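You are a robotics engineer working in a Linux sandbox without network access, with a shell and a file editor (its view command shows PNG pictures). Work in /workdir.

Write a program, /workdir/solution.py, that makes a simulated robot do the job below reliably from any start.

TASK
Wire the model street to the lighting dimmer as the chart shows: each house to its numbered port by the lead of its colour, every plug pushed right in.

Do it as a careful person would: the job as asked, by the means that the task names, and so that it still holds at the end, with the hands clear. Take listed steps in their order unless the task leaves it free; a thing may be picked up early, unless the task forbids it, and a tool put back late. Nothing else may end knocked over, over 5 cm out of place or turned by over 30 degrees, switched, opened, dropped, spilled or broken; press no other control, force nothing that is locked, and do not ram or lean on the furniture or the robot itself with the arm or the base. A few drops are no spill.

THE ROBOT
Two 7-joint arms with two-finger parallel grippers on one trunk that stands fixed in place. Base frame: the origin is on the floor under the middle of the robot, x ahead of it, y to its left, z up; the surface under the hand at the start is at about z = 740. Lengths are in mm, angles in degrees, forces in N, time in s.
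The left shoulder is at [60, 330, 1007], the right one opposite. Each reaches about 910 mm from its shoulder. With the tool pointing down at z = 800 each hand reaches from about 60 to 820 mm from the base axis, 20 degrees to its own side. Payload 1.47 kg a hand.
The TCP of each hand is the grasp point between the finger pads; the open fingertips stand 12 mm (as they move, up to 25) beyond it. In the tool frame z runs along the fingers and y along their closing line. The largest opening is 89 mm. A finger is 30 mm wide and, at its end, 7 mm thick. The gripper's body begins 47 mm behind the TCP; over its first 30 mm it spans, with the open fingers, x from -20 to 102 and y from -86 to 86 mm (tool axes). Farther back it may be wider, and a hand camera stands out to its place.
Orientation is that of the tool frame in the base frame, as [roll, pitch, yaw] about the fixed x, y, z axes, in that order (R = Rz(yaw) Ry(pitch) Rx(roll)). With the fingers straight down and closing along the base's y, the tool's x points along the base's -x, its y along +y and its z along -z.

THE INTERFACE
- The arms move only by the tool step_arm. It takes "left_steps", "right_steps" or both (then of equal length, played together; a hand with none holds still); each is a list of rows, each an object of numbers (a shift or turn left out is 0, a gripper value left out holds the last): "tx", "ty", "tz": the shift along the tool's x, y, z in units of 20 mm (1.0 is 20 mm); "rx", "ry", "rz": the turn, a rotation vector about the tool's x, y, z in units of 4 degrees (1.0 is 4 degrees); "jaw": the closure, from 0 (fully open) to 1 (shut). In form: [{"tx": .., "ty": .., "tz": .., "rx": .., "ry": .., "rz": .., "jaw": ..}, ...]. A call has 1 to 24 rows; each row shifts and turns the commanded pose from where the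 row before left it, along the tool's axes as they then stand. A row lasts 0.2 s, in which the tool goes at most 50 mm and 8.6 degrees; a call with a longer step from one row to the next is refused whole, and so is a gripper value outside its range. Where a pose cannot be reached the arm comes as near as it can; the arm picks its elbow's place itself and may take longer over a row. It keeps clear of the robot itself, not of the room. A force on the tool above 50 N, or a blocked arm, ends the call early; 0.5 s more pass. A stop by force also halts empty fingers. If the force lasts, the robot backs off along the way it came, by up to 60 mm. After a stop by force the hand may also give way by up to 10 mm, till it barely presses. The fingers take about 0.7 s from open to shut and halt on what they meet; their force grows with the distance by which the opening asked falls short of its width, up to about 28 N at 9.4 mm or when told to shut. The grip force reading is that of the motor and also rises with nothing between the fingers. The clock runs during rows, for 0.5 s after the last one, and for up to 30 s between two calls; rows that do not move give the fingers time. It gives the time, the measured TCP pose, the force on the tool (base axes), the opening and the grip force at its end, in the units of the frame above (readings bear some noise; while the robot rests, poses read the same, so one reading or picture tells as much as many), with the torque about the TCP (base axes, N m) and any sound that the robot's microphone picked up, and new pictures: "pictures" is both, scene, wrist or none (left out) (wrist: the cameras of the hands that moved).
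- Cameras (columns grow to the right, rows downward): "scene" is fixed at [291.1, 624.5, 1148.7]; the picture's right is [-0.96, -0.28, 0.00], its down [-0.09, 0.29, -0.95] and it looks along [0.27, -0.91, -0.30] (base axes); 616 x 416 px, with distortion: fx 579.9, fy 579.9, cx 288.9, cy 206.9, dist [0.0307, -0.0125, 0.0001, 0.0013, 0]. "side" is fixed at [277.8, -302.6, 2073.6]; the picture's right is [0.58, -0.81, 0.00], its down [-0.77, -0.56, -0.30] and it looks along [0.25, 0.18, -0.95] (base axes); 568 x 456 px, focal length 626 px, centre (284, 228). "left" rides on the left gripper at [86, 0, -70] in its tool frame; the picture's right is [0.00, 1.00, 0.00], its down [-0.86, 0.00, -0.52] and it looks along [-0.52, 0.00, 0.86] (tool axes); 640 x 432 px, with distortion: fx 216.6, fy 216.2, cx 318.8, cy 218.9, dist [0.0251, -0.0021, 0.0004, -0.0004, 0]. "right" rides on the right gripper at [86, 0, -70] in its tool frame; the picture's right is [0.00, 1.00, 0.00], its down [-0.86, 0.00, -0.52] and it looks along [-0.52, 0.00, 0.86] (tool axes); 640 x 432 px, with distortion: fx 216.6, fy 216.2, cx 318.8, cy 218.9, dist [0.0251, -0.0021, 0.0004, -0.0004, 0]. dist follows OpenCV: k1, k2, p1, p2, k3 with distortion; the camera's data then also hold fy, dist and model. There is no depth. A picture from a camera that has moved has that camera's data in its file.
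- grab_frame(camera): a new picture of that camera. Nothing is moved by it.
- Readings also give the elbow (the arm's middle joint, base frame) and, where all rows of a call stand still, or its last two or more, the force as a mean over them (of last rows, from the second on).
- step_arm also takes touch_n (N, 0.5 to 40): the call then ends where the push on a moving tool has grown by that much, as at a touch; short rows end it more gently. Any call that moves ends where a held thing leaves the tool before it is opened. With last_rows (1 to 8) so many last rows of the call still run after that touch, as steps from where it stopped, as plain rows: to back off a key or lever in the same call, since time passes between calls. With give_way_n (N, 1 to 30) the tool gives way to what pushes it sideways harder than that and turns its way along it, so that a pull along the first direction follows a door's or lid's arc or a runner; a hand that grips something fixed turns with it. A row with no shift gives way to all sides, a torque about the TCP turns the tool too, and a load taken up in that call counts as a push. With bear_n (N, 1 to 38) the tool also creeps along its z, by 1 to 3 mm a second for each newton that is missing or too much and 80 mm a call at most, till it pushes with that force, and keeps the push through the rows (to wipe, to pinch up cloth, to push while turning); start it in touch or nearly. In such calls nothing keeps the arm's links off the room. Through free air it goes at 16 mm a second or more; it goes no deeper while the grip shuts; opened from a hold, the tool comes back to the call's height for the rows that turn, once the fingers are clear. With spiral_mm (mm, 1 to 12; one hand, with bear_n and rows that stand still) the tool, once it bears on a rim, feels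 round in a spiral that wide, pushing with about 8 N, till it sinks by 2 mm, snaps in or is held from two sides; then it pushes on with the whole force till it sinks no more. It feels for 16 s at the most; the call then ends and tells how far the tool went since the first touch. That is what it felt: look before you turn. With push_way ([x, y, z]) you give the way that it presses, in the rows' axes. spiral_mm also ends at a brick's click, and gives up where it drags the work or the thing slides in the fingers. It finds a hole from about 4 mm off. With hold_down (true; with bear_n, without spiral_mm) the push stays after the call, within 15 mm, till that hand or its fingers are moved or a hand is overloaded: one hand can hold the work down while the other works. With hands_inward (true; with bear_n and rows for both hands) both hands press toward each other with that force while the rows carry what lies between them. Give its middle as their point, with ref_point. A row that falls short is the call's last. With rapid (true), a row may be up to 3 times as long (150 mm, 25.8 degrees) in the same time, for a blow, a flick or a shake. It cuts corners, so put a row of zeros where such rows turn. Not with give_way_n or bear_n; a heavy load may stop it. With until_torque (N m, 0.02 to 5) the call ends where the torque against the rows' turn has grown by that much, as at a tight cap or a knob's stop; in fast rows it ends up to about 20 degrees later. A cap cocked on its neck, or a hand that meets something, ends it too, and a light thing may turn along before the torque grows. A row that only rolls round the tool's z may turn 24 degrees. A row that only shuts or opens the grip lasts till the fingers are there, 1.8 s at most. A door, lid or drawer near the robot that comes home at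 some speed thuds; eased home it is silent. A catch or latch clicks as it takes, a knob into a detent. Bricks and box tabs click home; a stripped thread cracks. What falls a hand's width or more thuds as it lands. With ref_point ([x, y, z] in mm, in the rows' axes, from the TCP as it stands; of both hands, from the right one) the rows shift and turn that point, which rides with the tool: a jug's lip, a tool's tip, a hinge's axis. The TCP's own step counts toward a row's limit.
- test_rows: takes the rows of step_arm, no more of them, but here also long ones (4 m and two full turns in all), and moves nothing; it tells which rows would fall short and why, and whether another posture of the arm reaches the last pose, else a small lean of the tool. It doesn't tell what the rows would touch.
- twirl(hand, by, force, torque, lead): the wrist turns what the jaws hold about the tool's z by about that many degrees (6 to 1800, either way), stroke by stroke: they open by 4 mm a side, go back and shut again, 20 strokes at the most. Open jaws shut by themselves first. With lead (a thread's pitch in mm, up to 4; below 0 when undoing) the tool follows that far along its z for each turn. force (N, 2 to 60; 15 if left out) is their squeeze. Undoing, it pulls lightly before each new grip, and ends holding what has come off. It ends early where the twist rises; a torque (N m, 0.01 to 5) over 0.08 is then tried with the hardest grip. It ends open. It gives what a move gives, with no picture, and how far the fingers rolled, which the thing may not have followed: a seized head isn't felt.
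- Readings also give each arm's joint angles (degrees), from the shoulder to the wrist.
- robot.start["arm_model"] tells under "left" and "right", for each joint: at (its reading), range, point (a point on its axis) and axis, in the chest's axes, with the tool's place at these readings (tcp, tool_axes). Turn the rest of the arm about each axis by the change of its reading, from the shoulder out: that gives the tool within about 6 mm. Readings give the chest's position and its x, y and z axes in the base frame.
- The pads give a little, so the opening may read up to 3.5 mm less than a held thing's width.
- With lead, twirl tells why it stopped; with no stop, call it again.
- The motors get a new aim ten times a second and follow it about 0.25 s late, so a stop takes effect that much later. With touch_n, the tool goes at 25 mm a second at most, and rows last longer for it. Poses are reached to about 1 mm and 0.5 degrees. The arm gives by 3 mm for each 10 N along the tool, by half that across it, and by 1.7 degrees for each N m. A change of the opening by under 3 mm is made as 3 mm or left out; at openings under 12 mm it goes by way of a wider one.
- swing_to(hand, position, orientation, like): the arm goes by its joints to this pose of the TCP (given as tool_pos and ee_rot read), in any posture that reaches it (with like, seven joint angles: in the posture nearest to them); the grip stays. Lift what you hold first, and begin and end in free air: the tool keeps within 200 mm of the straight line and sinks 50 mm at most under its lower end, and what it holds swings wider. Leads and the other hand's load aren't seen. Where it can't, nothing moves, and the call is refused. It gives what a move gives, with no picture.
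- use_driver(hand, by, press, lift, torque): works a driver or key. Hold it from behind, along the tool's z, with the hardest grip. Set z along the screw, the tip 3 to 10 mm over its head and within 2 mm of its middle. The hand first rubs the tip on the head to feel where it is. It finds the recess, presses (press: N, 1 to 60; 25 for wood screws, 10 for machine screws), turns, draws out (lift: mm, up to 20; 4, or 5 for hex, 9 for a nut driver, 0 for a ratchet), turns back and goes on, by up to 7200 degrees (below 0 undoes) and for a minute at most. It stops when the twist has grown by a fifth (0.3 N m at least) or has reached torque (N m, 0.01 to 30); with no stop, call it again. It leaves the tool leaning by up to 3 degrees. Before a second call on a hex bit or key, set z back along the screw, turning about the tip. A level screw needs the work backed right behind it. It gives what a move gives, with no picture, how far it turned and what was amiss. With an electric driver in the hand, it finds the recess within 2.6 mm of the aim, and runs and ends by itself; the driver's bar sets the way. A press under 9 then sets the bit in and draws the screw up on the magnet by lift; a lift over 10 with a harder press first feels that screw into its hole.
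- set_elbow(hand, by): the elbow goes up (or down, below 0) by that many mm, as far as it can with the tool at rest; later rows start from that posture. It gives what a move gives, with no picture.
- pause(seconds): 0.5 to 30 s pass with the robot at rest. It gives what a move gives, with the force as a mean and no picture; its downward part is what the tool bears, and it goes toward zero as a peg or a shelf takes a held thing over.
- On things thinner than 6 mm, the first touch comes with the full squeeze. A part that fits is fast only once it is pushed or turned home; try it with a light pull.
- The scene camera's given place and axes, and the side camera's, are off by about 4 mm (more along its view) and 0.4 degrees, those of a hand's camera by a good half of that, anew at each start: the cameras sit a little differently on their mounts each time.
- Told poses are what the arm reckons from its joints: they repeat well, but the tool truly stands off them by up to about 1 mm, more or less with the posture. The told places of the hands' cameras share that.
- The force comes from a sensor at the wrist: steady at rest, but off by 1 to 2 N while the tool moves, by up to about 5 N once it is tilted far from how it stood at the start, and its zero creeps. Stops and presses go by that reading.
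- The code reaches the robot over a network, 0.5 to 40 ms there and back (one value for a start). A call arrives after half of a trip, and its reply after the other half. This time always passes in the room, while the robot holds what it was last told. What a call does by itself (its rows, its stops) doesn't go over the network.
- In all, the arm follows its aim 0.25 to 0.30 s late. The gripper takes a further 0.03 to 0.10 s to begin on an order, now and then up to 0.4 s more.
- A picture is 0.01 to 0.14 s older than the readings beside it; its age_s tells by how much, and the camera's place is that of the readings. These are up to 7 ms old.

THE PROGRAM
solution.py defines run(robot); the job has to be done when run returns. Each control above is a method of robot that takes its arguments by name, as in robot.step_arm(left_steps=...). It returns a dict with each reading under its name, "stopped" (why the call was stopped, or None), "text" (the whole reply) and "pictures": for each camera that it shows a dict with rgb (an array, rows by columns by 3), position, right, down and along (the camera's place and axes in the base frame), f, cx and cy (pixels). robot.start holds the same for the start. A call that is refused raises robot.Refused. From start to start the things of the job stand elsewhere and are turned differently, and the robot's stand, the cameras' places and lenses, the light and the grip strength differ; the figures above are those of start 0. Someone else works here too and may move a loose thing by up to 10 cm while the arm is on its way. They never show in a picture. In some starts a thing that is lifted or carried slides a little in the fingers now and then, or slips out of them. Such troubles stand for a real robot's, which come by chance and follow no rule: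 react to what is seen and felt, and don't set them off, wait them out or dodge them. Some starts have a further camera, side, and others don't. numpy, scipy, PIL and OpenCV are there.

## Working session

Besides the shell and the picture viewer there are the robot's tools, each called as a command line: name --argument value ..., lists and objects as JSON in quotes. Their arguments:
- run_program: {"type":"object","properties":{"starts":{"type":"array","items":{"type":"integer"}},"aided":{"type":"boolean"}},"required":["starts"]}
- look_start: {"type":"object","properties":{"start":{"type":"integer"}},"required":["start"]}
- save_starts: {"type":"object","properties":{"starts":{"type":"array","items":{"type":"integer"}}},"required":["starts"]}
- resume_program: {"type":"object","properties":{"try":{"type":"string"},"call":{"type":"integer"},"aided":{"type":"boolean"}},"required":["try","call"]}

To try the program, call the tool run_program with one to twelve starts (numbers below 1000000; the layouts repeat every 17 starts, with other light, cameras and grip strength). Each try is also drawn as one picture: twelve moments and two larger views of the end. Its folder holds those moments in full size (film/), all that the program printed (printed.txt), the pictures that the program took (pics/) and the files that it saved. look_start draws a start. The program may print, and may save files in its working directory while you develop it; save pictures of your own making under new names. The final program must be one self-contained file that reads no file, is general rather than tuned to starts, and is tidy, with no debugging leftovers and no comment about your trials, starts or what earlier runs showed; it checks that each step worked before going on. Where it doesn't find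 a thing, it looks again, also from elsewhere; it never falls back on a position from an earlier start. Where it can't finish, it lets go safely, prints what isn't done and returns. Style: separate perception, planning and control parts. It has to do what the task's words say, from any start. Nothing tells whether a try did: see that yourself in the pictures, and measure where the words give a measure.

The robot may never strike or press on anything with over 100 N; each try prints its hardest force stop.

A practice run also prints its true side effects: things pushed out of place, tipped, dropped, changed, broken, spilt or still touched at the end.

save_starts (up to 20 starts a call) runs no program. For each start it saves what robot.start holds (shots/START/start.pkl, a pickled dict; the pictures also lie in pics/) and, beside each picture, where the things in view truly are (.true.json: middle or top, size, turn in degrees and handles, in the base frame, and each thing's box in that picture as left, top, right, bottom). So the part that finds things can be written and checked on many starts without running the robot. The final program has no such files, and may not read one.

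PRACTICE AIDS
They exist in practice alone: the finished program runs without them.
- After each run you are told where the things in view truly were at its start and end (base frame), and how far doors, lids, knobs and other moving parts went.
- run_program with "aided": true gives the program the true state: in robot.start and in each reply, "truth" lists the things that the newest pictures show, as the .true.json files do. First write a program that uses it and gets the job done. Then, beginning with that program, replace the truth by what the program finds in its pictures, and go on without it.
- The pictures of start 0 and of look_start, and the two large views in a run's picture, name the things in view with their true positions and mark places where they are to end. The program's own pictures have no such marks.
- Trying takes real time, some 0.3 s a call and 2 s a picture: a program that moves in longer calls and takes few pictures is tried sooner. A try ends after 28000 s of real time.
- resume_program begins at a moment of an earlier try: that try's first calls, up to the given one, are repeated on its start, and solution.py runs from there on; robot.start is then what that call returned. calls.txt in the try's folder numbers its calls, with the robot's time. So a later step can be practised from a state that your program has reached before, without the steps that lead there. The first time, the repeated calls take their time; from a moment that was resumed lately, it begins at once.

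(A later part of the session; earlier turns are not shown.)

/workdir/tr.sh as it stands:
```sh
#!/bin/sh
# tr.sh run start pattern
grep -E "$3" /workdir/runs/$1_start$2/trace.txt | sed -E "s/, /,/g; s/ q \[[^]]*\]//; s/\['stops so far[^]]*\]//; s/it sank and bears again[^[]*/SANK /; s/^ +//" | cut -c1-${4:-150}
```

run_program --starts '[34,35,36,38,40,41,43,44,45,47,48,50]'

```text
start 34: the program ran to its end; ended at 764 s after 301 calls; force stops 0; side effects: none; picture: runs/022_start34/film.png
truly, at the start (base frame, mm): red lead middle [512.0, 50.0, 742.0]; red jack plug middle [488.0, -76.0, 746.0], turned 159.0 degrees; red jack plug middle [446.0, -60.0, 746.0], turned 159.0 degrees; yellow lead middle [581.0, -378.0, 743.0]; yellow jack plug middle [605.0, -250.0, 746.0], turned -21.0 degrees; yellow jack plug middle [649.0, -267.0, 746.0], turned -21.0 degrees; green lead middle [608.0, -46.0, 742.0]; green jack plug middle [635.0, -172.0, 746.0], turned -178.0 degrees; green jack plug middle [590.0, -174.0, 746.0], turned -178.0 degrees; blue lead middle [546.0, -273.0, 742.0]; blue jack plug middle [482.0, -161.0, 746.0], turned 20.0 degrees; blue jack plug middle [525.0, -146.0, 746.0], turned 20.0 degrees; flat card box left front ear middle [467.0, 248.0, 741.0], turned to -0.0 degrees (shut 90.0, open 0.0); flat card box inner wall middle [573.0, 194.0, 741.0], turned to 0.0 degrees (shut 90.0, open 0.0); flat card box wall top middle [573.0, 221.0, 741.0], turned to -0.0 degrees (shut 90.0, open 0.0); flat card box front wall middle [573.0, 249.0, 741.0], turned to -0.0 degrees (shut 90.0, open 0.0)
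truly, at the end (base frame, mm): red lead middle [562.0, -92.0, 755.0]; red jack plug middle [657.0, 66.0, 774.0], turned -90.0 degrees; red jack plug middle [657.0, -246.0, 774.0], turned -90.0 degrees; yellow lead middle [595.0, -128.0, 760.0]; yellow jack plug middle [657.0, 6.0, 774.0], turned -90.0 degrees; yellow jack plug middle [657.0, -196.0, 774.0], turned -90.0 degrees; green lead middle [559.0, -205.0, 753.0]; green jack plug middle [657.0, -54.0, 774.0], turned -90.0 degrees; green jack plug middle [657.0, -346.0, 774.0], turned -90.0 degrees; blue lead middle [560.0, -208.0, 757.0]; blue jack plug middle [657.0, -296.0, 774.0], turned -90.0 degrees; blue jack plug middle [657.0, -114.0, 774.0], turned -90.0 degrees; wiring chart middle [904.0, -116.0, 873.0], turned -80.0 degrees; flat card box left side middle [467.0, 350.0, 741.0], turned to -0.0 degrees (shut 90.0, open 0.0); flat card box left front ear middle [467.0, 248.0, 741.0], turned to 0.0 degrees (shut 90.0, open 0.0); flat card box left back ear middle [467.0, 451.0, 741.0], turned to -0.0 degrees (shut 90.0, open 0.0)
truly, parts that move: flat card box left front ear turns from 90 (shut) to 0 (open) degrees: -0 at the start, -0 to -0 on the way, 0 at the end; flat card box inner wall turns from 90 (shut) to 0 (open) degrees: 0 at the start, 0 to 0 on the way, 0 at the end; flat card box wall top turns from 90 (shut) to 0 (open) degrees: -0 at the start, -0 to -0 on the way, 0 at the end; flat card box front wall turns from 90 (shut) to 0 (open) degrees: -0 at the start, -0 to -0 on the way, -0 at the end; flat card box left side turns from 90 (shut) to 0 (open) degrees: -0 at the start, -0 to -0 on the way, -0 at the end; flat card box left back ear turns from 90 (shut) to 0 (open) degrees: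 0 at the start, 0 to 0 on the way, -0 at the end; flat card box right front ear turns from 90 (shut) to 0 (open) degrees: -0 at the start, -0 to -0 on the way, 0 at the end
Trying again: the fingers do not hold what they should.
Trying again: the fingers landed on something.

start 35: the program ran to its end; ended at 536 s after 244 calls; force stops 0; side effects: none; picture: runs/022_start35/film.png
truly, at the start (base frame, mm): red lead middle [409.0, 61.0, 742.0]; red jack plug middle [443.0, -64.0, 746.0], turned -175.0 degrees; red jack plug middle [398.0, -68.0, 746.0], turned -175.0 degrees; yellow lead middle [594.0, -299.0, 743.0]; yellow jack plug middle [564.0, -192.0, 746.0], turned 35.0 degrees; yellow jack plug middle [600.0, -167.0, 746.0], turned 34.0 degrees; green lead middle [569.0, 43.0, 742.0]; green jack plug middle [553.0, -89.0, 746.0], turned 151.0 degrees; green jack plug middle [514.0, -66.0, 746.0], turned 151.0 degrees; blue lead middle [476.0, -364.0, 742.0]; blue jack plug middle [424.0, -246.0, 746.0], turned 13.0 degrees; blue jack plug middle [469.0, -235.0, 746.0], turned 13.0 degrees; flat card box inner wall middle [523.0, 194.0, 741.0], turned to 0.0 degrees (shut 90.0, open 0.0); flat card box wall top middle [523.0, 221.0, 741.0], turned to -0.0 degrees (shut 90.0, open 0.0); flat card box left front ear middle [417.0, 248.0, 741.0], turned to -0.0 degrees (shut 90.0, open 0.0); flat card box front wall middle [523.0, 249.0, 741.0], turned to -0.0 degrees (shut 90.0, open 0.0)
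truly, at the end (base frame, mm): red lead middle [511.0, -88.0, 755.0]; red jack plug middle [607.0, 66.0, 774.0], turned -90.0 degrees; red jack plug middle [607.0, -246.0, 774.0], turned -90.0 degrees; yellow lead middle [587.0, -96.0, 761.0]; yellow jack plug middle [607.0, -196.0, 774.0], turned -90.0 degrees; yellow jack plug middle [607.0, 6.0, 774.0], turned -90.0 degrees; green lead middle [512.0, -192.0, 755.0]; green jack plug middle [607.0, -54.0, 774.0], turned -90.0 degrees; green jack plug middle [607.0, -346.0, 774.0], turned -90.0 degrees; blue lead middle [546.0, -224.0, 765.0]; blue jack plug middle [607.0, -114.0, 774.0], turned -90.0 degrees; blue jack plug middle [607.0, -296.0, 774.0], turned -90.0 degrees; wiring chart middle [860.0, -168.0, 873.0], turned -96.0 degrees; flat card box left side middle [417.0, 350.0, 741.0], turned to -0.0 degrees (shut 90.0, open 0.0); flat card box left front ear middle [417.0, 248.0, 741.0], turned to -0.0 degrees (shut 90.0, open 0.0); flat card box left back ear middle [417.0, 451.0, 741.0], turned to 0.0 degrees (shut 90.0, open 0.0)
truly, parts that move: flat card box inner wall turns from 90 (shut) to 0 (open) degrees: 0 at the start, 0 to 0 on the way, 0 at the end; flat card box wall top turns from 90 (shut) to 0 (open) degrees: -0 at the start, -0 to -0 on the way, -0 at the end; flat card box left front ear turns from 90 (shut) to 0 (open) degrees: -0 at the start, -0 to -0 on the way, -0 at the end; flat card box front wall turns from 90 (shut) to 0 (open) degrees: -0 at the start, -0 to -0 on the way, -0 at the end; flat card box left side turns from 90 (shut) to 0 (open) degrees: -0 at the start, -0 to -0 on the way, -0 at the end; flat card box left back ear turns from 90 (shut) to 0 (open) degrees: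 0 at the start, 0 to 0 on the way, 0 at the end; flat card box right front ear turns from 90 (shut) to 0 (open) degrees: -0 at the start, -0 to -0 on the way, -0 at the end
Trying again: the fingers landed on something.

start 36: the program ran to its end; ended at 563 s after 244 calls; force stops 0; side effects: none; picture: runs/022_start36/film.png
truly, at the start (base frame, mm): red lead middle [509.0, 64.0, 742.0]; red jack plug middle [498.0, -64.0, 746.0], turned 165.0 degrees; red jack plug middle [454.0, -53.0, 746.0], turned 165.0 degrees; yellow lead middle [622.0, -395.0, 742.0]; yellow jack plug middle [560.0, -289.0, 746.0], turned 33.0 degrees; yellow jack plug middle [597.0, -265.0, 746.0], turned 33.0 degrees; green lead middle [638.0, 111.0, 743.0]; green jack plug middle [647.0, -22.0, 746.0], turned 157.0 degrees; green jack plug middle [605.0, -4.0, 746.0], turned 157.0 degrees; blue lead middle [468.0, -421.0, 742.0]; blue jack plug middle [436.0, -296.0, 746.0], turned -9.0 degrees; blue jack plug middle [480.0, -303.0, 746.0], turned -9.0 degrees; flat card box inner wall middle [573.0, 194.0, 741.0], turned to -0.0 degrees (shut 90.0, open 0.0); flat card box left front ear middle [467.0, 248.0, 741.0], turned to -0.0 degrees (shut 90.0, open 0.0); flat card box wall top middle [573.0, 221.0, 741.0], turned to -0.0 degrees (shut 90.0, open 0.0); flat card box front wall middle [573.0, 249.0, 741.0], turned to -0.0 degrees (shut 90.0, open 0.0)
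truly, at the end (base frame, mm): red lead middle [563.0, -91.0, 756.0]; red jack plug middle [657.0, 66.0, 774.0], turned -90.0 degrees; red jack plug middle [657.0, -246.0, 774.0], turned -90.0 degrees; yellow lead middle [556.0, -113.0, 752.0]; yellow jack plug middle [657.0, 6.0, 774.0], turned -90.0 degrees; yellow jack plug middle [657.0, -196.0, 774.0], turned -90.0 degrees; green lead middle [560.0, -186.0, 753.0]; green jack plug middle [655.0, -54.0, 774.0], turned -90.0 degrees; green jack plug middle [657.0, -346.0, 774.0], turned -90.0 degrees; blue lead middle [567.0, -218.0, 755.0]; blue jack plug middle [657.0, -114.0, 774.0], turned -90.0 degrees; blue jack plug middle [657.0, -296.0, 774.0], turned -90.0 degrees; wiring chart middle [957.0, -255.0, 873.0], turned -96.0 degrees; flat card box left side middle [467.0, 350.0, 741.0], turned to -0.0 degrees (shut 90.0, open 0.0); flat card box left front ear middle [467.0, 248.0, 741.0], turned to 0.0 degrees (shut 90.0, open 0.0); flat card box left back ear middle [467.0, 451.0, 741.0], turned to -0.0 degrees (shut 90.0, open 0.0)
truly, parts that move: flat card box inner wall turns from 90 (shut) to 0 (open) degrees: -0 at the start, -0 to -0 on the way, 0 at the end; flat card box left front ear turns from 90 (shut) to 0 (open) degrees: -0 at the start, -0 to -0 on the way, 0 at the end; flat card box wall top turns from 90 (shut) to 0 (open) degrees: -0 at the start, -0 to -0 on the way, 0 at the end; flat card box front wall turns from 90 (shut) to 0 (open) degrees: -0 at the start, -0 to -0 on the way, -0 at the end; flat card box left side turns from 90 (shut) to 0 (open) degrees: -0 at the start, -0 to -0 on the way, -0 at the end; flat card box left back ear turns from 90 (shut) to 0 (open) degrees: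 0 at the start, 0 to 0 on the way, -0 at the end; flat card box right front ear turns from 90 (shut) to 0 (open) degrees: -0 at the start, -0 to -0 on the way, 0 at the end

start 38: the program ran to its end; ended at 502 s after 207 calls; force stops 0; side effects: none; picture: runs/022_start38/film.png
truly, at the start (base frame, mm): red lead middle [462.0, 62.0, 742.0]; red jack plug middle [500.0, -61.0, 746.0], turned -173.0 degrees; red jack plug middle [455.0, -66.0, 746.0], turned -173.0 degrees; yellow lead middle [623.0, -421.0, 742.0]; yellow jack plug middle [544.0, -318.0, 746.0], turned 27.0 degrees; yellow jack plug middle [584.0, -297.0, 746.0], turned 27.0 degrees; green lead middle [535.0, -48.0, 742.0]; green jack plug middle [510.0, -158.0, 746.0], turned -178.0 degrees; green jack plug middle [465.0, -159.0, 746.0], turned -178.0 degrees; blue lead middle [477.0, -463.0, 742.0]; blue jack plug middle [440.0, -341.0, 746.0], turned 8.0 degrees; blue jack plug middle [485.0, -334.0, 746.0], turned 8.0 degrees; flat card box inner wall middle [573.0, 144.0, 741.0], turned to 0.0 degrees (shut 90.0, open 0.0); flat card box wall top middle [573.0, 171.0, 741.0], turned to -0.0 degrees (shut 90.0, open 0.0); flat card box left front ear middle [467.0, 198.0, 741.0], turned to -0.0 degrees (shut 90.0, open 0.0); flat card box front wall middle [573.0, 199.0, 741.0], turned to -0.0 degrees (shut 90.0, open 0.0)
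truly, at the end (base frame, mm): red lead middle [560.0, -140.0, 762.0]; red jack plug middle [657.0, 16.0, 774.0], turned -90.0 degrees; red jack plug middle [657.0, -296.0, 774.0], turned -90.0 degrees; yellow lead middle [578.0, -169.0, 755.0]; yellow jack plug middle [657.0, -44.0, 774.0], turned -90.0 degrees; yellow jack plug middle [657.0, -246.0, 774.0], turned -90.0 degrees; green lead middle [565.0, -240.0, 759.0]; green jack plug middle [657.0, -396.0, 774.0], turned -90.0 degrees; green jack plug middle [657.0, -104.0, 774.0], turned -90.0 degrees; blue lead middle [562.0, -254.0, 754.0]; blue jack plug middle [657.0, -164.0, 774.0], turned -90.0 degrees; blue jack plug middle [657.0, -346.0, 774.0], turned -90.0 degrees; wiring chart middle [937.0, -135.0, 873.0], turned -95.0 degrees; flat card box left side middle [467.0, 300.0, 741.0], turned to -0.0 degrees (shut 90.0, open 0.0); flat card box left back ear middle [467.0, 401.0, 741.0], turned to -0.0 degrees (shut 90.0, open 0.0); flat card box left front ear middle [467.0, 198.0, 741.0], turned to 0.0 degrees (shut 90.0, open 0.0)
truly, parts that move: flat card box inner wall turns from 90 (shut) to 0 (open) degrees: 0 at the start, 0 to 0 on the way, 0 at the end; flat card box wall top turns from 90 (shut) to 0 (open) degrees: -0 at the start, -0 to -0 on the way, 0 at the end; flat card box left front ear turns from 90 (shut) to 0 (open) degrees: -0 at the start, -0 to -0 on the way, 0 at the end; flat card box front wall turns from 90 (shut) to 0 (open) degrees: -0 at the start, -0 to -0 on the way, -0 at the end; flat card box left side turns from 90 (shut) to 0 (open) degrees: -0 at the start, -0 to -0 on the way, -0 at the end; flat card box left back ear turns from 90 (shut) to 0 (open) degrees: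 0 at the start, 0 to 0 on the way, -0 at the end; flat card box left lid wing turns from 90 (shut) to 0 (open) degrees: 0 at the start, 0 to 0 on the way, 0 at the end; flat card box right front ear turns from 90 (shut) to 0 (open) degrees: -0 at the start, -0 to -0 on the way, 0 at the end

start 40: the program ran to its end; ended at 570 s after 238 calls; force stops 0; side effects: none; picture: runs/022_start40/film.png
truly, at the start (base frame, mm): red lead middle [363.0, 21.0, 740.0]; red jack plug middle [440.0, -82.0, 746.0], turned -153.0 degrees; red jack plug middle [399.0, -103.0, 746.0], turned -153.0 degrees; yellow lead middle [583.0, -408.0, 742.0]; yellow jack plug middle [526.0, -292.0, 746.0], turned 16.0 degrees; yellow jack plug middle [569.0, -280.0, 746.0], turned 16.0 degrees; green lead middle [589.0, 46.0, 742.0]; green jack plug middle [602.0, -86.0, 746.0], turned 157.0 degrees; green jack plug middle [561.0, -69.0, 746.0], turned 157.0 degrees; blue lead middle [418.0, -337.0, 742.0]; blue jack plug middle [383.0, -213.0, 746.0], turned 5.0 degrees; blue jack plug middle [429.0, -209.0, 746.0], turned 5.0 degrees; flat card box inner wall middle [523.0, 194.0, 741.0], turned to 0.0 degrees (shut 90.0, open 0.0); flat card box wall top middle [523.0, 221.0, 741.0], turned to -0.0 degrees (shut 90.0, open 0.0); flat card box left front ear middle [417.0, 248.0, 741.0], turned to -0.0 degrees (shut 90.0, open 0.0); flat card box front wall middle [523.0, 249.0, 741.0], turned to -0.0 degrees (shut 90.0, open 0.0)
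truly, at the end (base frame, mm): red lead middle [510.0, -94.0, 758.0]; red jack plug middle [607.0, 66.0, 774.0], turned -90.0 degrees; red jack plug middle [607.0, -246.0, 774.0], turned -90.0 degrees; yellow lead middle [526.0, -105.0, 759.0]; yellow jack plug middle [607.0, 6.0, 774.0], turned -90.0 degrees; yellow jack plug middle [607.0, -196.0, 774.0], turned -90.0 degrees; green lead middle [506.0, -203.0, 753.0]; green jack plug middle [607.0, -54.0, 774.0], turned -90.0 degrees; green jack plug middle [607.0, -346.0, 774.0], turned -90.0 degrees; blue lead middle [529.0, -228.0, 755.0]; blue jack plug middle [607.0, -114.0, 774.0], turned -90.0 degrees; blue jack plug middle [607.0, -296.0, 774.0], turned -90.0 degrees; wiring chart middle [859.0, -150.0, 873.0], turned -96.0 degrees; flat card box left side middle [417.0, 350.0, 741.0], turned to -0.0 degrees (shut 90.0, open 0.0); flat card box left front ear middle [417.0, 248.0, 741.0], turned to -0.0 degrees (shut 90.0, open 0.0); flat card box left back ear middle [417.0, 451.0, 741.0], turned to 0.0 degrees (shut 90.0, open 0.0)
truly, parts that move: flat card box inner wall turns from 90 (shut) to 0 (open) degrees: 0 at the start, 0 to 0 on the way, 0 at the end; flat card box wall top turns from 90 (shut) to 0 (open) degrees: -0 at the start, -0 to -0 on the way, -0 at the end; flat card box left front ear turns from 90 (shut) to 0 (open) degrees: -0 at the start, -0 to -0 on the way, -0 at the end; flat card box front wall turns from 90 (shut) to 0 (open) degrees: -0 at the start, -0 to -0 on the way, -0 at the end; flat card box left side turns from 90 (shut) to 0 (open) degrees: -0 at the start, -0 to -0 on the way, -0 at the end; flat card box left back ear turns from 90 (shut) to 0 (open) degrees: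 0 at the start, 0 to 0 on the way, 0 at the end; flat card box right front ear turns from 90 (shut) to 0 (open) degrees: -0 at the start, -0 to -0 on the way, -0 at the end
Trying again: the fingers do not hold what they should.

start 41: the program ran to its end; ended at 499 s after 220 calls; force stops 0; side effects: none; picture: runs/022_start41/film.png
truly, at the start (base frame, mm): red lead middle [540.0, 80.0, 743.0]; red jack plug middle [514.0, -47.0, 746.0], turned 158.0 degrees; red jack plug middle [471.0, -27.0, 746.0], turned 160.0 degrees; yellow lead middle [562.0, -421.0, 743.0]; yellow jack plug middle [549.0, -294.0, 746.0], turned -26.0 degrees; yellow jack plug middle [589.0, -313.0, 746.0], turned -26.0 degrees; green lead middle [502.0, 53.0, 743.0]; green jack plug middle [602.0, -31.0, 746.0], turned -141.0 degrees; green jack plug middle [566.0, -58.0, 746.0], turned -143.0 degrees; blue lead middle [601.0, -339.0, 742.0]; blue jack plug middle [582.0, -211.0, 746.0], turned -2.0 degrees; blue jack plug middle [628.0, -212.0, 746.0], turned -2.0 degrees; flat card box left front ear middle [467.0, 248.0, 741.0], turned to -0.0 degrees (shut 90.0, open 0.0); flat card box inner wall middle [573.0, 194.0, 741.0], turned to 0.0 degrees (shut 90.0, open 0.0); flat card box wall top middle [573.0, 221.0, 741.0], turned to -0.0 degrees (shut 90.0, open 0.0); flat card box front wall middle [573.0, 249.0, 741.0], turned to -0.0 degrees (shut 90.0, open 0.0)
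truly, at the end (base frame, mm): red lead middle [604.0, -70.0, 754.0]; red jack plug middle [657.0, -246.0, 774.0], turned -90.0 degrees; red jack plug middle [657.0, 66.0, 774.0], turned -90.0 degrees; yellow lead middle [571.0, -114.0, 757.0]; yellow jack plug middle [657.0, 6.0, 774.0], turned -90.0 degrees; yellow jack plug middle [657.0, -196.0, 774.0], turned -90.0 degrees; green lead middle [555.0, -197.0, 754.0]; green jack plug middle [657.0, -54.0, 774.0], turned -90.0 degrees; green jack plug middle [657.0, -346.0, 774.0], turned -90.0 degrees; blue lead middle [544.0, -228.0, 751.0]; blue jack plug middle [657.0, -114.0, 774.0], turned -90.0 degrees; blue jack plug middle [657.0, -296.0, 774.0], turned -90.0 degrees; wiring chart middle [917.0, -225.0, 873.0], turned -101.0 degrees; flat card box left side middle [467.0, 350.0, 741.0], turned to -0.0 degrees (shut 90.0, open 0.0); flat card box left front ear middle [467.0, 248.0, 741.0], turned to -0.0 degrees (shut 90.0, open 0.0); flat card box left back ear middle [467.0, 451.0, 741.0], turned to 0.0 degrees (shut 90.0, open 0.0)
truly, parts that move: flat card box left front ear turns from 90 (shut) to 0 (open) degrees: -0 at the start, -0 to -0 on the way, -0 at the end; flat card box inner wall turns from 90 (shut) to 0 (open) degrees: 0 at the start, 0 to 0 on the way, 0 at the end; flat card box wall top turns from 90 (shut) to 0 (open) degrees: -0 at the start, -0 to -0 on the way, -0 at the end; flat card box front wall turns from 90 (shut) to 0 (open) degrees: -0 at the start, -0 to -0 on the way, -0 at the end; flat card box left side turns from 90 (shut) to 0 (open) degrees: -0 at the start, -0 to -0 on the way, -0 at the end; flat card box left back ear turns from 90 (shut) to 0 (open) degrees: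 0 at the start, 0 to 0 on the way, 0 at the end; flat card box right front ear turns from 90 (shut) to 0 (open) degrees: -0 at the start, -0 to -0 on the way, -0 at the end

start 43: the program ran to its end; ended at 547 s after 235 calls; force stops 0; side effects: none; picture: runs/022_start43/film.png
truly, at the start (base frame, mm): red lead middle [548.0, 7.0, 743.0]; red jack plug middle [499.0, -112.0, 746.0], turned 146.0 degrees; red jack plug middle [459.0, -87.0, 746.0], turned 149.0 degrees; yellow lead middle [556.0, -400.0, 743.0]; yellow jack plug middle [554.0, -272.0, 746.0], turned -4.0 degrees; yellow jack plug middle [599.0, -277.0, 746.0], turned -10.0 degrees; green lead middle [571.0, -44.0, 743.0]; green jack plug middle [627.0, -165.0, 746.0], turned -167.0 degrees; green jack plug middle [579.0, -168.0, 746.0], turned -162.0 degrees; blue lead middle [501.0, -339.0, 742.0]; blue jack plug middle [464.0, -215.0, 746.0], turned 7.0 degrees; blue jack plug middle [509.0, -210.0, 746.0], turned 5.0 degrees; flat card box left front ear middle [467.0, 248.0, 741.0], turned to -0.0 degrees (shut 90.0, open 0.0); flat card box inner wall middle [573.0, 194.0, 741.0], turned to 0.0 degrees (shut 90.0, open 0.0); flat card box wall top middle [573.0, 221.0, 741.0], turned to -0.0 degrees (shut 90.0, open 0.0); flat card box front wall middle [573.0, 249.0, 741.0], turned to -0.0 degrees (shut 90.0, open 0.0)
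truly, at the end (base frame, mm): red lead middle [601.0, -68.0, 759.0]; red jack plug middle [657.0, -246.0, 774.0], turned -91.0 degrees; red jack plug middle [657.0, 66.0, 774.0], turned -90.0 degrees; yellow lead middle [577.0, -116.0, 760.0]; yellow jack plug middle [657.0, 6.0, 774.0], turned -90.0 degrees; yellow jack plug middle [657.0, -196.0, 774.0], turned -90.0 degrees; green lead middle [558.0, -199.0, 753.0]; green jack plug middle [657.0, -54.0, 774.0], turned -90.0 degrees; green jack plug middle [657.0, -346.0, 774.0], turned -90.0 degrees; blue lead middle [567.0, -189.0, 767.0]; blue jack plug middle [657.0, -296.0, 774.0], turned -90.0 degrees; blue jack plug middle [657.0, -114.0, 774.0], turned -90.0 degrees; wiring chart middle [921.0, -228.0, 873.0], turned -99.0 degrees; flat card box left side middle [467.0, 350.0, 741.0], turned to -0.0 degrees (shut 90.0, open 0.0); flat card box left front ear middle [467.0, 248.0, 741.0], turned to -0.0 degrees (shut 90.0, open 0.0); flat card box left back ear middle [467.0, 451.0, 741.0], turned to 0.0 degrees (shut 90.0, open 0.0)
truly, parts that move: flat card box left front ear turns from 90 (shut) to 0 (open) degrees: -0 at the start, -0 to -0 on the way, -0 at the end; flat card box inner wall turns from 90 (shut) to 0 (open) degrees: 0 at the start, 0 to 0 on the way, 0 at the end; flat card box wall top turns from 90 (shut) to 0 (open) degrees: -0 at the start, -0 to -0 on the way, -0 at the end; flat card box front wall turns from 90 (shut) to 0 (open) degrees: -0 at the start, -0 to -0 on the way, -0 at the end; flat card box left side turns from 90 (shut) to 0 (open) degrees: -0 at the start, -0 to -0 on the way, -0 at the end; flat card box left back ear turns from 90 (shut) to 0 (open) degrees: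 0 at the start, 0 to 0 on the way, 0 at the end; flat card box right front ear turns from 90 (shut) to 0 (open) degrees: -0 at the start, -0 to -0 on the way, -0 at the end

start 44: the program ran to its end; ended at 618 s after 280 calls; force stops 0; side effects: none; picture: runs/022_start44/film.png
truly, at the start (base frame, mm): red lead middle [433.0, 42.0, 742.0]; red jack plug middle [409.0, -84.0, 746.0], turned 159.0 degrees; red jack plug middle [366.0, -68.0, 746.0], turned 159.0 degrees; yellow lead middle [513.0, -287.0, 743.0]; yellow jack plug middle [509.0, -157.0, 746.0], turned -14.0 degrees; yellow jack plug middle [555.0, -166.0, 746.0], turned -6.0 degrees; green lead middle [529.0, 48.0, 742.0]; green jack plug middle [536.0, -83.0, 746.0], turned 163.0 degrees; green jack plug middle [493.0, -69.0, 746.0], turned 163.0 degrees; blue lead middle [505.0, -355.0, 743.0]; blue jack plug middle [470.0, -233.0, 746.0], turned 6.0 degrees; blue jack plug middle [515.0, -225.0, 746.0], turned -2.0 degrees; flat card box inner wall middle [473.0, 194.0, 741.0], turned to 0.0 degrees (shut 90.0, open 0.0); flat card box wall top middle [473.0, 221.0, 741.0], turned to -0.0 degrees (shut 90.0, open 0.0); flat card box front wall middle [473.0, 249.0, 741.0], turned to -0.0 degrees (shut 90.0, open 0.0); wiring chart middle [757.0, -72.0, 873.0], turned -89.0 degrees
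truly, at the end (base frame, mm): red lead middle [464.0, -91.0, 758.0]; red jack plug middle [557.0, 66.0, 774.0], turned -90.0 degrees; red jack plug middle [557.0, -246.0, 774.0], turned -90.0 degrees; yellow lead middle [543.0, -121.0, 754.0]; yellow jack plug middle [557.0, -196.0, 774.0], turned -90.0 degrees; yellow jack plug middle [557.0, 6.0, 774.0], turned -89.0 degrees; green lead middle [512.0, -152.0, 766.0]; green jack plug middle [557.0, -54.0, 774.0], turned -91.0 degrees; green jack plug middle [557.0, -345.0, 774.0], turned -91.0 degrees; blue lead middle [464.0, -237.0, 762.0]; blue jack plug middle [557.0, -114.0, 774.0], turned -90.0 degrees; blue jack plug middle [557.0, -296.0, 774.0], turned -88.0 degrees; wiring chart middle [757.0, -72.0, 873.0], turned -89.0 degrees; flat card box left side middle [367.0, 350.0, 741.0], turned to -0.0 degrees (shut 90.0, open 0.0); flat card box left front ear middle [367.0, 248.0, 741.0], turned to 0.0 degrees (shut 90.0, open 0.0); flat card box left back ear middle [367.0, 451.0, 741.0], turned to -0.0 degrees (shut 90.0, open 0.0)
truly, parts that move: flat card box inner wall turns from 90 (shut) to 0 (open) degrees: 0 at the start, 0 to 0 on the way, 0 at the end; flat card box wall top turns from 90 (shut) to 0 (open) degrees: -0 at the start, -0 to -0 on the way, 0 at the end; flat card box front wall turns from 90 (shut) to 0 (open) degrees: -0 at the start, -0 to -0 on the way, -0 at the end; flat card box left side turns from 90 (shut) to 0 (open) degrees: -0 at the start, -0 to -0 on the way, -0 at the end; flat card box left front ear turns from 90 (shut) to 0 (open) degrees: -0 at the start, -0 to -0 on the way, 0 at the end; flat card box left back ear turns from 90 (shut) to 0 (open) degrees: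 0 at the start, 0 to 0 on the way, -0 at the end; flat card box right front ear turns from 90 (shut) to 0 (open) degrees: -0 at the start, -0 to -0 on the way, 0 at the end
Trying again: the pin did not find the hole.

start 45: the program ran to its end; ended at 530 s after 230 calls; force stops 0; side effects: none; picture: runs/022_start45/film.png
truly, at the start (base frame, mm): red lead middle [340.0, 62.0, 742.0]; red jack plug middle [366.0, -65.0, 746.0], turned -178.0 degrees; red jack plug middle [321.0, -66.0, 746.0], turned -178.0 degrees; yellow lead middle [492.0, -350.0, 742.0]; yellow jack plug middle [494.0, -221.0, 746.0], turned -11.0 degrees; yellow jack plug middle [538.0, -229.0, 746.0], turned -11.0 degrees; green lead middle [464.0, 0.0, 742.0]; green jack plug middle [465.0, -129.0, 746.0], turned 170.0 degrees; green jack plug middle [420.0, -122.0, 746.0], turned 170.0 degrees; blue lead middle [351.0, -298.0, 742.0]; blue jack plug middle [338.0, -170.0, 746.0], turned -5.0 degrees; blue jack plug middle [383.0, -174.0, 746.0], turned -5.0 degrees; flat card box inner wall middle [473.0, 194.0, 741.0], turned to 0.0 degrees (shut 90.0, open 0.0); flat card box wall top middle [473.0, 221.0, 741.0], turned to -0.0 degrees (shut 90.0, open 0.0); flat card box front wall middle [473.0, 249.0, 741.0], turned to -0.0 degrees (shut 90.0, open 0.0); flat card box left front ear middle [367.0, 248.0, 741.0], turned to -0.0 degrees (shut 90.0, open 0.0)
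truly, at the end (base frame, mm): red lead middle [459.0, -89.0, 760.0]; red jack plug middle [556.0, 66.0, 774.0], turned -90.0 degrees; red jack plug middle [557.0, -246.0, 774.0], turned -90.0 degrees; yellow lead middle [463.0, -97.0, 752.0]; yellow jack plug middle [557.0, 6.0, 774.0], turned -90.0 degrees; yellow jack plug middle [557.0, -196.0, 774.0], turned -90.0 degrees; green lead middle [473.0, -185.0, 755.0]; green jack plug middle [557.0, -54.0, 774.0], turned -90.0 degrees; green jack plug middle [557.0, -346.0, 774.0], turned -90.0 degrees; blue lead middle [516.0, -219.0, 757.0]; blue jack plug middle [557.0, -114.0, 774.0], turned -90.0 degrees; blue jack plug middle [557.0, -296.0, 774.0], turned -90.0 degrees; flat card box left side middle [367.0, 350.0, 741.0], turned to -0.0 degrees (shut 90.0, open 0.0); flat card box left front ear middle [367.0, 248.0, 741.0], turned to -0.0 degrees (shut 90.0, open 0.0); wiring chart middle [831.0, -126.0, 873.0], turned -89.0 degrees; flat card box left back ear middle [367.0, 451.0, 741.0], turned to 0.0 degrees (shut 90.0, open 0.0)
truly, parts that move: flat card box inner wall turns from 90 (shut) to 0 (open) degrees: 0 at the start, 0 to 0 on the way, 0 at the end; flat card box wall top turns from 90 (shut) to 0 (open) degrees: -0 at the start, -0 to -0 on the way, -0 at the end; flat card box front wall turns from 90 (shut) to 0 (open) degrees: -0 at the start, -0 to -0 on the way, -0 at the end; flat card box left front ear turns from 90 (shut) to 0 (open) degrees: -0 at the start, -0 to -0 on the way, -0 at the end; flat card box left side turns from 90 (shut) to 0 (open) degrees: -0 at the start, -0 to -0 on the way, -0 at the end; flat card box left back ear turns from 90 (shut) to 0 (open) degrees: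 0 at the start, 0 to 0 on the way, 0 at the end; flat card box right front ear turns from 90 (shut) to 0 (open) degrees: -0 at the start, -0 to -0 on the way, -0 at the end

start 47: the program ran to its end; ended at 509 s after 216 calls; force stops 0; side effects: none; picture: runs/022_start47/film.png
truly, at the start (base frame, mm): red lead middle [467.0, 107.0, 742.0]; red jack plug middle [505.0, -17.0, 746.0], turned -173.0 degrees; red jack plug middle [459.0, -22.0, 746.0], turned -173.0 degrees; yellow lead middle [622.0, -296.0, 742.0]; yellow jack plug middle [617.0, -167.0, 746.0], turned -7.0 degrees; yellow jack plug middle [661.0, -173.0, 746.0], turned -7.0 degrees; green lead middle [597.0, 56.0, 742.0]; green jack plug middle [622.0, -74.0, 746.0], turned 169.0 degrees; green jack plug middle [578.0, -66.0, 746.0], turned 169.0 degrees; blue lead middle [397.0, -361.0, 728.0]; blue jack plug middle [432.0, -238.0, 746.0], turned -32.0 degrees; blue jack plug middle [473.0, -263.0, 746.0], turned -32.0 degrees; flat card box inner wall middle [573.0, 194.0, 741.0], turned to 0.0 degrees (shut 90.0, open 0.0); flat card box left front ear middle [467.0, 248.0, 741.0], turned to -0.0 degrees (shut 90.0, open 0.0); flat card box wall top middle [573.0, 221.0, 741.0], turned to -0.0 degrees (shut 90.0, open 0.0); flat card box front wall middle [573.0, 249.0, 741.0], turned to -0.0 degrees (shut 90.0, open 0.0)
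truly, at the end (base frame, mm): red lead middle [561.0, -91.0, 754.0]; red jack plug middle [657.0, 66.0, 774.0], turned -90.0 degrees; red jack plug middle [657.0, -246.0, 774.0], turned -90.0 degrees; yellow lead middle [573.0, -89.0, 757.0]; yellow jack plug middle [657.0, 6.0, 774.0], turned -90.0 degrees; yellow jack plug middle [657.0, -196.0, 774.0], turned -90.0 degrees; green lead middle [556.0, -201.0, 752.0]; green jack plug middle [657.0, -54.0, 774.0], turned -90.0 degrees; green jack plug middle [657.0, -346.0, 774.0], turned -90.0 degrees; blue lead middle [554.0, -207.0, 756.0]; blue jack plug middle [656.0, -114.0, 774.0], turned -90.0 degrees; blue jack plug middle [657.0, -296.0, 774.0], turned -90.0 degrees; wiring chart middle [939.0, -96.0, 873.0], turned -101.0 degrees; flat card box left side middle [467.0, 350.0, 741.0], turned to -0.0 degrees (shut 90.0, open 0.0); flat card box left front ear middle [467.0, 248.0, 741.0], turned to 0.0 degrees (shut 90.0, open 0.0); flat card box left back ear middle [467.0, 451.0, 741.0], turned to -0.0 degrees (shut 90.0, open 0.0)
truly, parts that move: flat card box inner wall turns from 90 (shut) to 0 (open) degrees: 0 at the start, 0 to 0 on the way, 0 at the end; flat card box left front ear turns from 90 (shut) to 0 (open) degrees: -0 at the start, -0 to -0 on the way, 0 at the end; flat card box wall top turns from 90 (shut) to 0 (open) degrees: -0 at the start, -0 to -0 on the way, 0 at the end; flat card box front wall turns from 90 (shut) to 0 (open) degrees: -0 at the start, -0 to -0 on the way, -0 at the end; flat card box left side turns from 90 (shut) to 0 (open) degrees: -0 at the start, -0 to -0 on the way, -0 at the end; flat card box left back ear turns from 90 (shut) to 0 (open) degrees: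 0 at the start, 0 to 0 on the way, -0 at the end; flat card box right front ear turns from 90 (shut) to 0 (open) degrees: -0 at the start, -0 to -0 on the way, -0 at the end

start 48: the program ran to its end; ended at 606 s after 269 calls; force stops 0; side effects: none; picture: runs/022_start48/film.png
truly, at the start (base frame, mm): red lead middle [475.0, 100.0, 742.0]; red jack plug middle [490.0, -22.0, 746.0], turned 179.0 degrees; red jack plug middle [444.0, -21.0, 746.0], turned 179.0 degrees; yellow lead middle [562.0, -409.0, 742.0]; yellow jack plug middle [597.0, -285.0, 746.0], turned -26.0 degrees; yellow jack plug middle [638.0, -305.0, 746.0], turned -26.0 degrees; green lead middle [623.0, 77.0, 742.0]; green jack plug middle [640.0, -51.0, 746.0], turned 178.0 degrees; green jack plug middle [595.0, -49.0, 746.0], turned 177.0 degrees; blue lead middle [533.0, -274.0, 742.0]; blue jack plug middle [486.0, -165.0, 746.0], turned 31.0 degrees; blue jack plug middle [525.0, -142.0, 746.0], turned 31.0 degrees; flat card box left front ear middle [467.0, 248.0, 741.0], turned to -0.0 degrees (shut 90.0, open 0.0); flat card box inner wall middle [573.0, 194.0, 741.0], turned to -0.0 degrees (shut 90.0, open 0.0); flat card box wall top middle [573.0, 221.0, 741.0], turned to -0.0 degrees (shut 90.0, open 0.0); flat card box front wall middle [573.0, 249.0, 741.0], turned to 0.0 degrees (shut 90.0, open 0.0)
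truly, at the end (base frame, mm): red lead middle [561.0, -89.0, 753.0]; red jack plug middle [657.0, 66.0, 774.0], turned -90.0 degrees; red jack plug middle [657.0, -246.0, 774.0], turned -90.0 degrees; yellow lead middle [598.0, -112.0, 764.0]; yellow jack plug middle [657.0, 6.0, 774.0], turned -90.0 degrees; yellow jack plug middle [657.0, -196.0, 774.0], turned -90.0 degrees; green lead middle [557.0, -213.0, 754.0]; green jack plug middle [657.0, -54.0, 774.0], turned -90.0 degrees; green jack plug middle [656.0, -346.0, 774.0], turned -90.0 degrees; blue lead middle [538.0, -202.0, 753.0]; blue jack plug middle [657.0, -114.0, 774.0], turned -90.0 degrees; blue jack plug middle [657.0, -296.0, 774.0], turned -90.0 degrees; wiring chart middle [908.0, -198.0, 873.0], turned -92.0 degrees; flat card box left side middle [467.0, 350.0, 741.0], turned to -0.0 degrees (shut 90.0, open 0.0); flat card box left front ear middle [467.0, 248.0, 741.0], turned to 0.0 degrees (shut 90.0, open 0.0); flat card box left back ear middle [467.0, 451.0, 741.0], turned to -0.0 degrees (shut 90.0, open 0.0)
truly, parts that move: flat card box left front ear turns from 90 (shut) to 0 (open) degrees: -0 at the start, -0 to -0 on the way, 0 at the end; flat card box inner wall turns from 90 (shut) to 0 (open) degrees: -0 at the start, -0 to -0 on the way, 0 at the end; flat card box wall top turns from 90 (shut) to 0 (open) degrees: -0 at the start, -0 to -0 on the way, 0 at the end; flat card box front wall turns from 90 (shut) to 0 (open) degrees: 0 at the start, 0 to 0 on the way, -0 at the end; flat card box left side turns from 90 (shut) to 0 (open) degrees: -0 at the start, -0 to -0 on the way, -0 at the end; flat card box left back ear turns from 90 (shut) to 0 (open) degrees: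 0 at the start, 0 to 0 on the way, -0 at the end; flat card box right front ear turns from 90 (shut) to 0 (open) degrees: -0 at the start, -0 to -0 on the way, 0 at the end
Trying again: the fingers landed on something.

start 50: the program ran to its end; ended at 506 s after 214 calls; force stops 0; side effects: none; picture: runs/022_start50/film.png
truly, at the start (base frame, mm): red lead middle [479.0, 125.0, 742.0]; red jack plug middle [523.0, 1.0, 746.0], turned 171.0 degrees; red jack plug middle [478.0, 8.0, 746.0], turned 171.0 degrees; yellow lead middle [548.0, -359.0, 742.0]; yellow jack plug middle [572.0, -228.0, 746.0], turned -38.0 degrees; yellow jack plug middle [607.0, -255.0, 746.0], turned -38.0 degrees; green lead middle [604.0, 79.0, 742.0]; green jack plug middle [610.0, -53.0, 746.0], turned 150.0 degrees; green jack plug middle [571.0, -30.0, 746.0], turned 150.0 degrees; blue lead middle [473.0, -440.0, 743.0]; blue jack plug middle [446.0, -335.0, 746.0], turned 13.0 degrees; blue jack plug middle [490.0, -325.0, 746.0], turned 13.0 degrees; flat card box left front ear middle [467.0, 248.0, 741.0], turned to -0.0 degrees (shut 90.0, open 0.0); flat card box inner wall middle [573.0, 194.0, 741.0], turned to 0.0 degrees (shut 90.0, open 0.0); flat card box wall top middle [573.0, 221.0, 741.0], turned to 0.0 degrees (shut 90.0, open 0.0); flat card box front wall middle [573.0, 249.0, 741.0], turned to -0.0 degrees (shut 90.0, open 0.0)
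truly, at the end (base frame, mm): red lead middle [587.0, -87.0, 762.0]; red jack plug middle [657.0, -246.0, 774.0], turned -90.0 degrees; red jack plug middle [656.0, 66.0, 774.0], turned -90.0 degrees; yellow lead middle [560.0, -108.0, 756.0]; yellow jack plug middle [655.0, 6.0, 774.0], turned -90.0 degrees; yellow jack plug middle [657.0, -196.0, 774.0], turned -90.0 degrees; green lead middle [558.0, -192.0, 751.0]; green jack plug middle [657.0, -54.0, 774.0], turned -90.0 degrees; green jack plug middle [657.0, -346.0, 774.0], turned -90.0 degrees; blue lead middle [568.0, -220.0, 755.0]; blue jack plug middle [657.0, -114.0, 774.0], turned -90.0 degrees; blue jack plug middle [657.0, -296.0, 774.0], turned -90.0 degrees; wiring chart middle [923.0, -163.0, 873.0], turned -73.0 degrees; flat card box left side middle [467.0, 350.0, 741.0], turned to -0.0 degrees (shut 90.0, open 0.0); flat card box left front ear middle [467.0, 248.0, 741.0], turned to -0.0 degrees (shut 90.0, open 0.0); flat card box left back ear middle [467.0, 451.0, 741.0], turned to -0.0 degrees (shut 90.0, open 0.0)
truly, parts that move: flat card box left front ear turns from 90 (shut) to 0 (open) degrees: -0 at the start, -0 to -0 on the way, -0 at the end; flat card box inner wall turns from 90 (shut) to 0 (open) degrees: 0 at the start, 0 to 0 on the way, 0 at the end; flat card box wall top turns from 90 (shut) to 0 (open) degrees: 0 at the start, 0 to 0 on the way, 0 at the end; flat card box front wall turns from 90 (shut) to 0 (open) degrees: -0 at the start, -0 to -0 on the way, -0 at the end; flat card box left side turns from 90 (shut) to 0 (open) degrees: -0 at the start, -0 to -0 on the way, -0 at the end; flat card box left back ear turns from 90 (shut) to 0 (open) degrees: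 0 at the start, 0 to 0 on the way, -0 at the end; flat card box right front ear turns from 90 (shut) to 0 (open) degrees: -0 at the start, -0 to -0 on the way, -0 at the end
```

```bash
cd /workdir && python3 sm.py 022 | cut -c1-420
```

```text
022_start34 764.4 | y:L12 l-25 [-18,-12] | g l20 spiral >-56 | g >-347 | y l-15 >-197 | y:L12hi [18,-6] | y t338 >4 | r >64 | r >-247 | b:L4 [-42,-6] | b:L4 e-17 [-66,-12] | b:L26 left:grip !the fingers do not hold what they should. | b:L4 [-36,24] | b:L4 e-21 !the fingers landed on something. | b:L4 e-60 [-54,-36] | b spiral >-297 | b e-16 >-115 
   gaps -0.7 0.0 0.7 0.8 0.3 -0.3 0.9 0.9 (1)
022_start35 536.3 | y:L12 l-25 [-36,30] | y t236 >5 | y !the fingers landed on something. | y >-196 | g:L4 [18,-12] | g >-54 | g spiral >-345 | r >65 | r spiral >-245 | b t256 >-114 | b e-17 spiral >-295 
   gaps -0.8 -0.7(q0.72) 1.0 0.6 -0.4 -1.3 -0.2 -0.2 (1)
022_start36 562.6 | g:L12 l20 [-42,-42] | g spiral >-54 | g:L12 e-20 [-24,-12] | y >-196 [-12,-6] | g >-346 | y:L12 e15 [0,18] | y t306 >6 | r >66 | r >-246 | b >-296 | b t282 >-114 
   gaps 0.0 0.1 2.7 0.5 0.3 -0.7 1.3 0.9 (1)
022_start38 501.5 | y >-247 | y t289 spiral >-44 | b >-347 | b t265 spiral >-165 | g >-104 | g:L4 e-54 [-30,18] | g >-398 | r spiral >16 | r >-297 
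   gaps 0.6 1.4 2.3 2.0 0.9 0.1(q0.78) 2.3 1.7 (1)
022_start40 569.5 | y spiral >-196 | g:L12 l25 [-42,-36] | g >-54 | g:L12 [-6,-18] | g >-346 | y:L12hi !the fingers do not hold what they should. | y t296 spiral >6 | r spiral >67 | r >-246 | b t264 >-114 | b:L4 e-12 [48,-18] | b spiral >-296 
   gaps 0.2 1.2 1.7 2.1 -0.4 -0.8 0.7 0.2 (1)
022_start41 499.3 | b l-15 spiral >-297 | b >-114 | g >-55 | g >-347 | r >65 | r >-247 | y:L4 [-108,-30] | y >-197 | y:L4 e-21 [-24,-30] | y e-20 t334 >5 
   gaps -0.8 -0.1 0.8 0.5 0.1 -0.8(q0.77) 0.7 0.5 (1)
022_start43 546.9 | g l15 >-55 | g >-345 | y >-196 [6,12] | y t289 >4 | b >-296 | b:L4 [-48,-24] | b t252 >-115 | r >64 | r:L12 [-12,18] | r >-246 
   gaps -0.6 -0.2 0.6 0.1 -1.0 -1.1 -1.0 -0.9 (1)
022_start44 618.4 | g l20 spiral >-54 | g:L12 [-12,-6] | y:L26 [-36,66] | y t274 >6 | y >-196 | g spiral >-346 | b t264 >-114 | r >66 | r >-246 | b e-27 spiral [-12,-6] !the pin did not find the hole. | b >-296 
   gaps -0.5 -0.3 1.0 0.6 -0.3 -1.2(q0.65) 0.7 0.4 (2)
022_start45 529.6 | y l-20 spiral >-196 | y:L4 e-20 [-18,12] LEAN:rise | y t329 >6 | g >-54 | g:L7 [24,12] | g >-345 | r spiral >66 | r >-245 | b t275 >-114 | b:L12 [-12,-12] | b >-295 
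   gaps 1.1 0.3 1.4 0.9 -0.4 -1.4(q0.75) 0.5 0.5 (1)
022_start47 509.3 | g l15 >-53 | g spiral >-346 | y t279 >8 | y:L4 [-48 | y >-195 | r >68 | r >-245 | b >-295 | b t301 spiral >-113 
   gaps -1.0 -0.6 0.5 0.8 0.7 -0.4(q0.79) 1.7 1.4 (1)
022_start48 606.4 | g l20 spiral >-56 [-12,-6] | y l-20 >-198 | y t356 >4 | g spiral >-348 | r >64 | r >-248 | b:L4 e-19 [-30,-12] | b:L4 !the fingers landed on something. | b:L4 [-66,-72] touch:slide | b:L4 [-54 | b e-17 >-298 | b:L4 e-51 [-6,-12] | b >-116 
   gaps -0.2 0.4 0.7 -0.0 -0.2 -1.1 2.0 0.7 (1)
022_start50 506.4 | g spiral >-54 | y >-196 | y t341 spiral >6 | g:L12hi [18,-36] | g spiral >-347 | b >-297 | b t257 >-114 | r spiral >66 | r >-247 
   gaps 1.7 1.9 1.5 0.9 0.0 -0.4 1.0 0.8 (1)
```

```bash
cd /workdir && ./tr.sh 022 36 "find_hole|step|handle|press" 190 | head -9; echo; ./tr.sh 022 50 "find_hole|step|handle|press" 190 | awk '/,(5|6|7)\.[0-9],7|,6[4-7]\.[0-9],7/' | head -16; echo; grep -n -B3 -A2 "leant\|blocked" runs/022_start45/trace.txt | cut -c1-330; echo;  ./tr.sh 022 44 "." 230 | grep -B12 -A8 "did not find"
```

```text
. handle 62.6 [591.6,-74.2,772.9,-113.7,0.1,20.0] F [0,0,0] g 0.0 op 17.9  
. find_hole 99.8 [639.2,-53.7,794.2,0.2,-0.0,0.2] F [2,1,-1] g 27.9 op 12.3 TOUCH 
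. find_hole 107.0 [646.8,-53.9,794.6,0.8,-0.7,-0.7] F [0,0,1] g 27.6 op 12.3  SANK ['the right tool went since the first touch: [4.1,-0.1,0.1]','heard: snap']
. step 107.8 [646.7,-53.7,794.6,0.3,-0.6,-0.6] F [-4,0,0] g 28.4 op 12.3  
. step 108.5 [646.6,-53.7,794.3,-0.2,-0.0,0.2] F [-3,0,0] g 28.1 op 12.3  
# press True
. handle 109.5 [647.8,-54.4,794.3,-0.2,-0.0,0.2] F [0,0,0] g 0.0 op 24.1  
. handle 137.0 [575.4,-8.3,771.4,-86.6,0.2,5.0] F [0,0,0] g 0.0 op 24.1  
. find_hole 175.0 [642.7,-195.9,792.9,-0.1,-0.1,0.0] F [-4,0,1] g 27.8 op 12.3  

. find_hole 179.8 [638.4,6.0,793.2,0.0,-0.1,-0.1] F [0,1,0] g 28.2 op 12.5 TOUCH 
. find_hole 196.9 [648.5,6.2,793.7,0.1,-1.0,-0.7] F [-1,1,0] g 27.8 op 12.5  SANK ['the right tool went since the first touch: [5.1,0.0,0.2]','heard: snap']
. step 197.7 [648.4,6.2,793.6,0.1,-0.6,-0.5] F [-5,0,1] g 27.6 op 12.5  
. step 198.4 [648.3,6.0,793.3,0.1,-0.2,0.1] F [-4,0,1] g 27.6 op 12.5  
. step 199.2 [648.2,5.9,793.2,0.2,0.1,0.3] F [2,2,-1] g 28.1 op 12.5  
. handle 200.1 [647.5,5.6,793.3,-0.3,0.1,0.3] F [0,0,0] g 0.1 op 23.6  

49-# free_spot [-18, 12, 0]
50-   . slide 106.5 [419.7, -234.0, 770.4, 32.2, -0.1, 0.1] F [0, 0, 0] g 28.1 op 2.3 q [71, 10, -53, 149, 18, 27, 150]  
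51-   . handle 107.4 [419.7, -234.0, 770.4, 32.2, -0.1, 0.1] F [0, 0, 0] g 0.1 op 18.5 q [71, 10, -53, 149, 18, 27, 150]  
52:   . rise 112.3 [418.6, -231.5, 847.4, 33.2, -0.7, -0.8] F [0, 0, 0] g 0.1 op 18.5 q [68, -11, -52, 146, -15, 42, 174]  the arm was blocked (forearm on something outside); the com ['the right forearm leant on something, up to 73 N', 'hardest press of base, trunk or arm so far: 71 N']
53-   . rise 115.3 [443.4, -207.3, 809.9, 32.1, -0.1, -0.4] F [0, 0, 0] g 0.0 op 24.4 q [71, 6, -52, 142, 7, 34, 160]  ['hardest press of base, trunk or arm so far: 71 N']
54-   . rise 119.5 [443.4, -207.7, 900.6, 32.1, -0.2, -0.0] F [0, 0, 0] g 0.0 op 24.4 q [71, -13, -52, 137, -13, 52, 176]  ['hardest press of base, trunk or arm so far: 71 N']

. grip 522.4 [492.0,-245.4,765.4,42.1,0.3,-0.0] F [0,0,0] g 28.0 op 12.4  
# grip True
. carry 526.7 [472.6,-263.2,829.5,42.1,-0.2,0.1] F [0,0,0] g 27.7 op 12.4  
. carry 531.2 [509.5,-296.0,793.1,0.2,0.4,-0.1] F [0,0,0] g 28.3 op 12.4  
. find_hole 533.1 [526.6,-297.0,792.7,0.1,-0.2,-0.0] F [3,0,-2] g 27.8 op 12.4 TOUCH 
. find_hole 550.2 [531.4,-298.3,792.5,1.0,-1.3,3.0] F [-8,-1,1] g 28.2 op 12.0  ['the right tool went since the first touch: [3.2,-1.4,0.2]']
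. find_hole 557.1 [532.1,-297.1,792.8,-0.0,-1.2,5.0] F [0,0,0] g 27.2 op 12.4  SANK ['the right tool went since the first touch: [0.5,1.4,0.3]']
. plug_in 559.6 [487.0,-296.6,792.4,-0.1,-1.2,5.0] F [0,0,0] g 27.8 op 12.4  
# free_spot [-12,-6,0]
. lay_down 561.9 [475.0,-303.2,779.9,-0.1,-0.2,0.2] F [1,0,0] g 27.8 op 12.4  
. lay_down 564.1 [475.6,-302.2,765.2,-0.1,-0.0,-0.3] F [0,0,0] g 28.0 op 12.4 TOUCH 
. handle 565.0 [475.6,-302.3,765.3,-0.1,-0.0,-0.3] F [1,0,0] g 0.1 op 24.0  
>> Trying again: the pin did not find the hole.
. rise 570.9 [474.8,-302.9,900.3,-0.1,-0.0,-0.3] F [0,0,0] g 0.2 op 24.0  
SWING travel 577.7 [441.8,-139.6,950.6,0.1,-0.0,0.1] F [0,0,0] g 0.0 op 24.0  
pic 34 survey
# choose_plug [blue[496.0,-305.5,746.0] h-6 q0.85,G[488.0,-304.6,764.9,-6.5,0.0,0.0] o24 w12 touch firm e0 c0.0]
. go_to_plug 580.6 [553.2,-312.7,945.3,-6.5,-0.1,-0.1] F [1,0,0] g 0.0 op 24.0  
. go_to_plug 582.0 [554.0,-311.8,859.6,-6.5,-0.0,-0.1] F [1,0,0] g 0.1 op 24.0  
pic 35 look_closely
# approach [blue[497.4,-305.4,746.0] h-6 q0.88,G[489.5,-304.5,764.9,-6.0,0.0,0.0] o24 w12 touch firm e0 c0.0,[blue->[569.3,-296.2,772.2],-10,6.49]]
```

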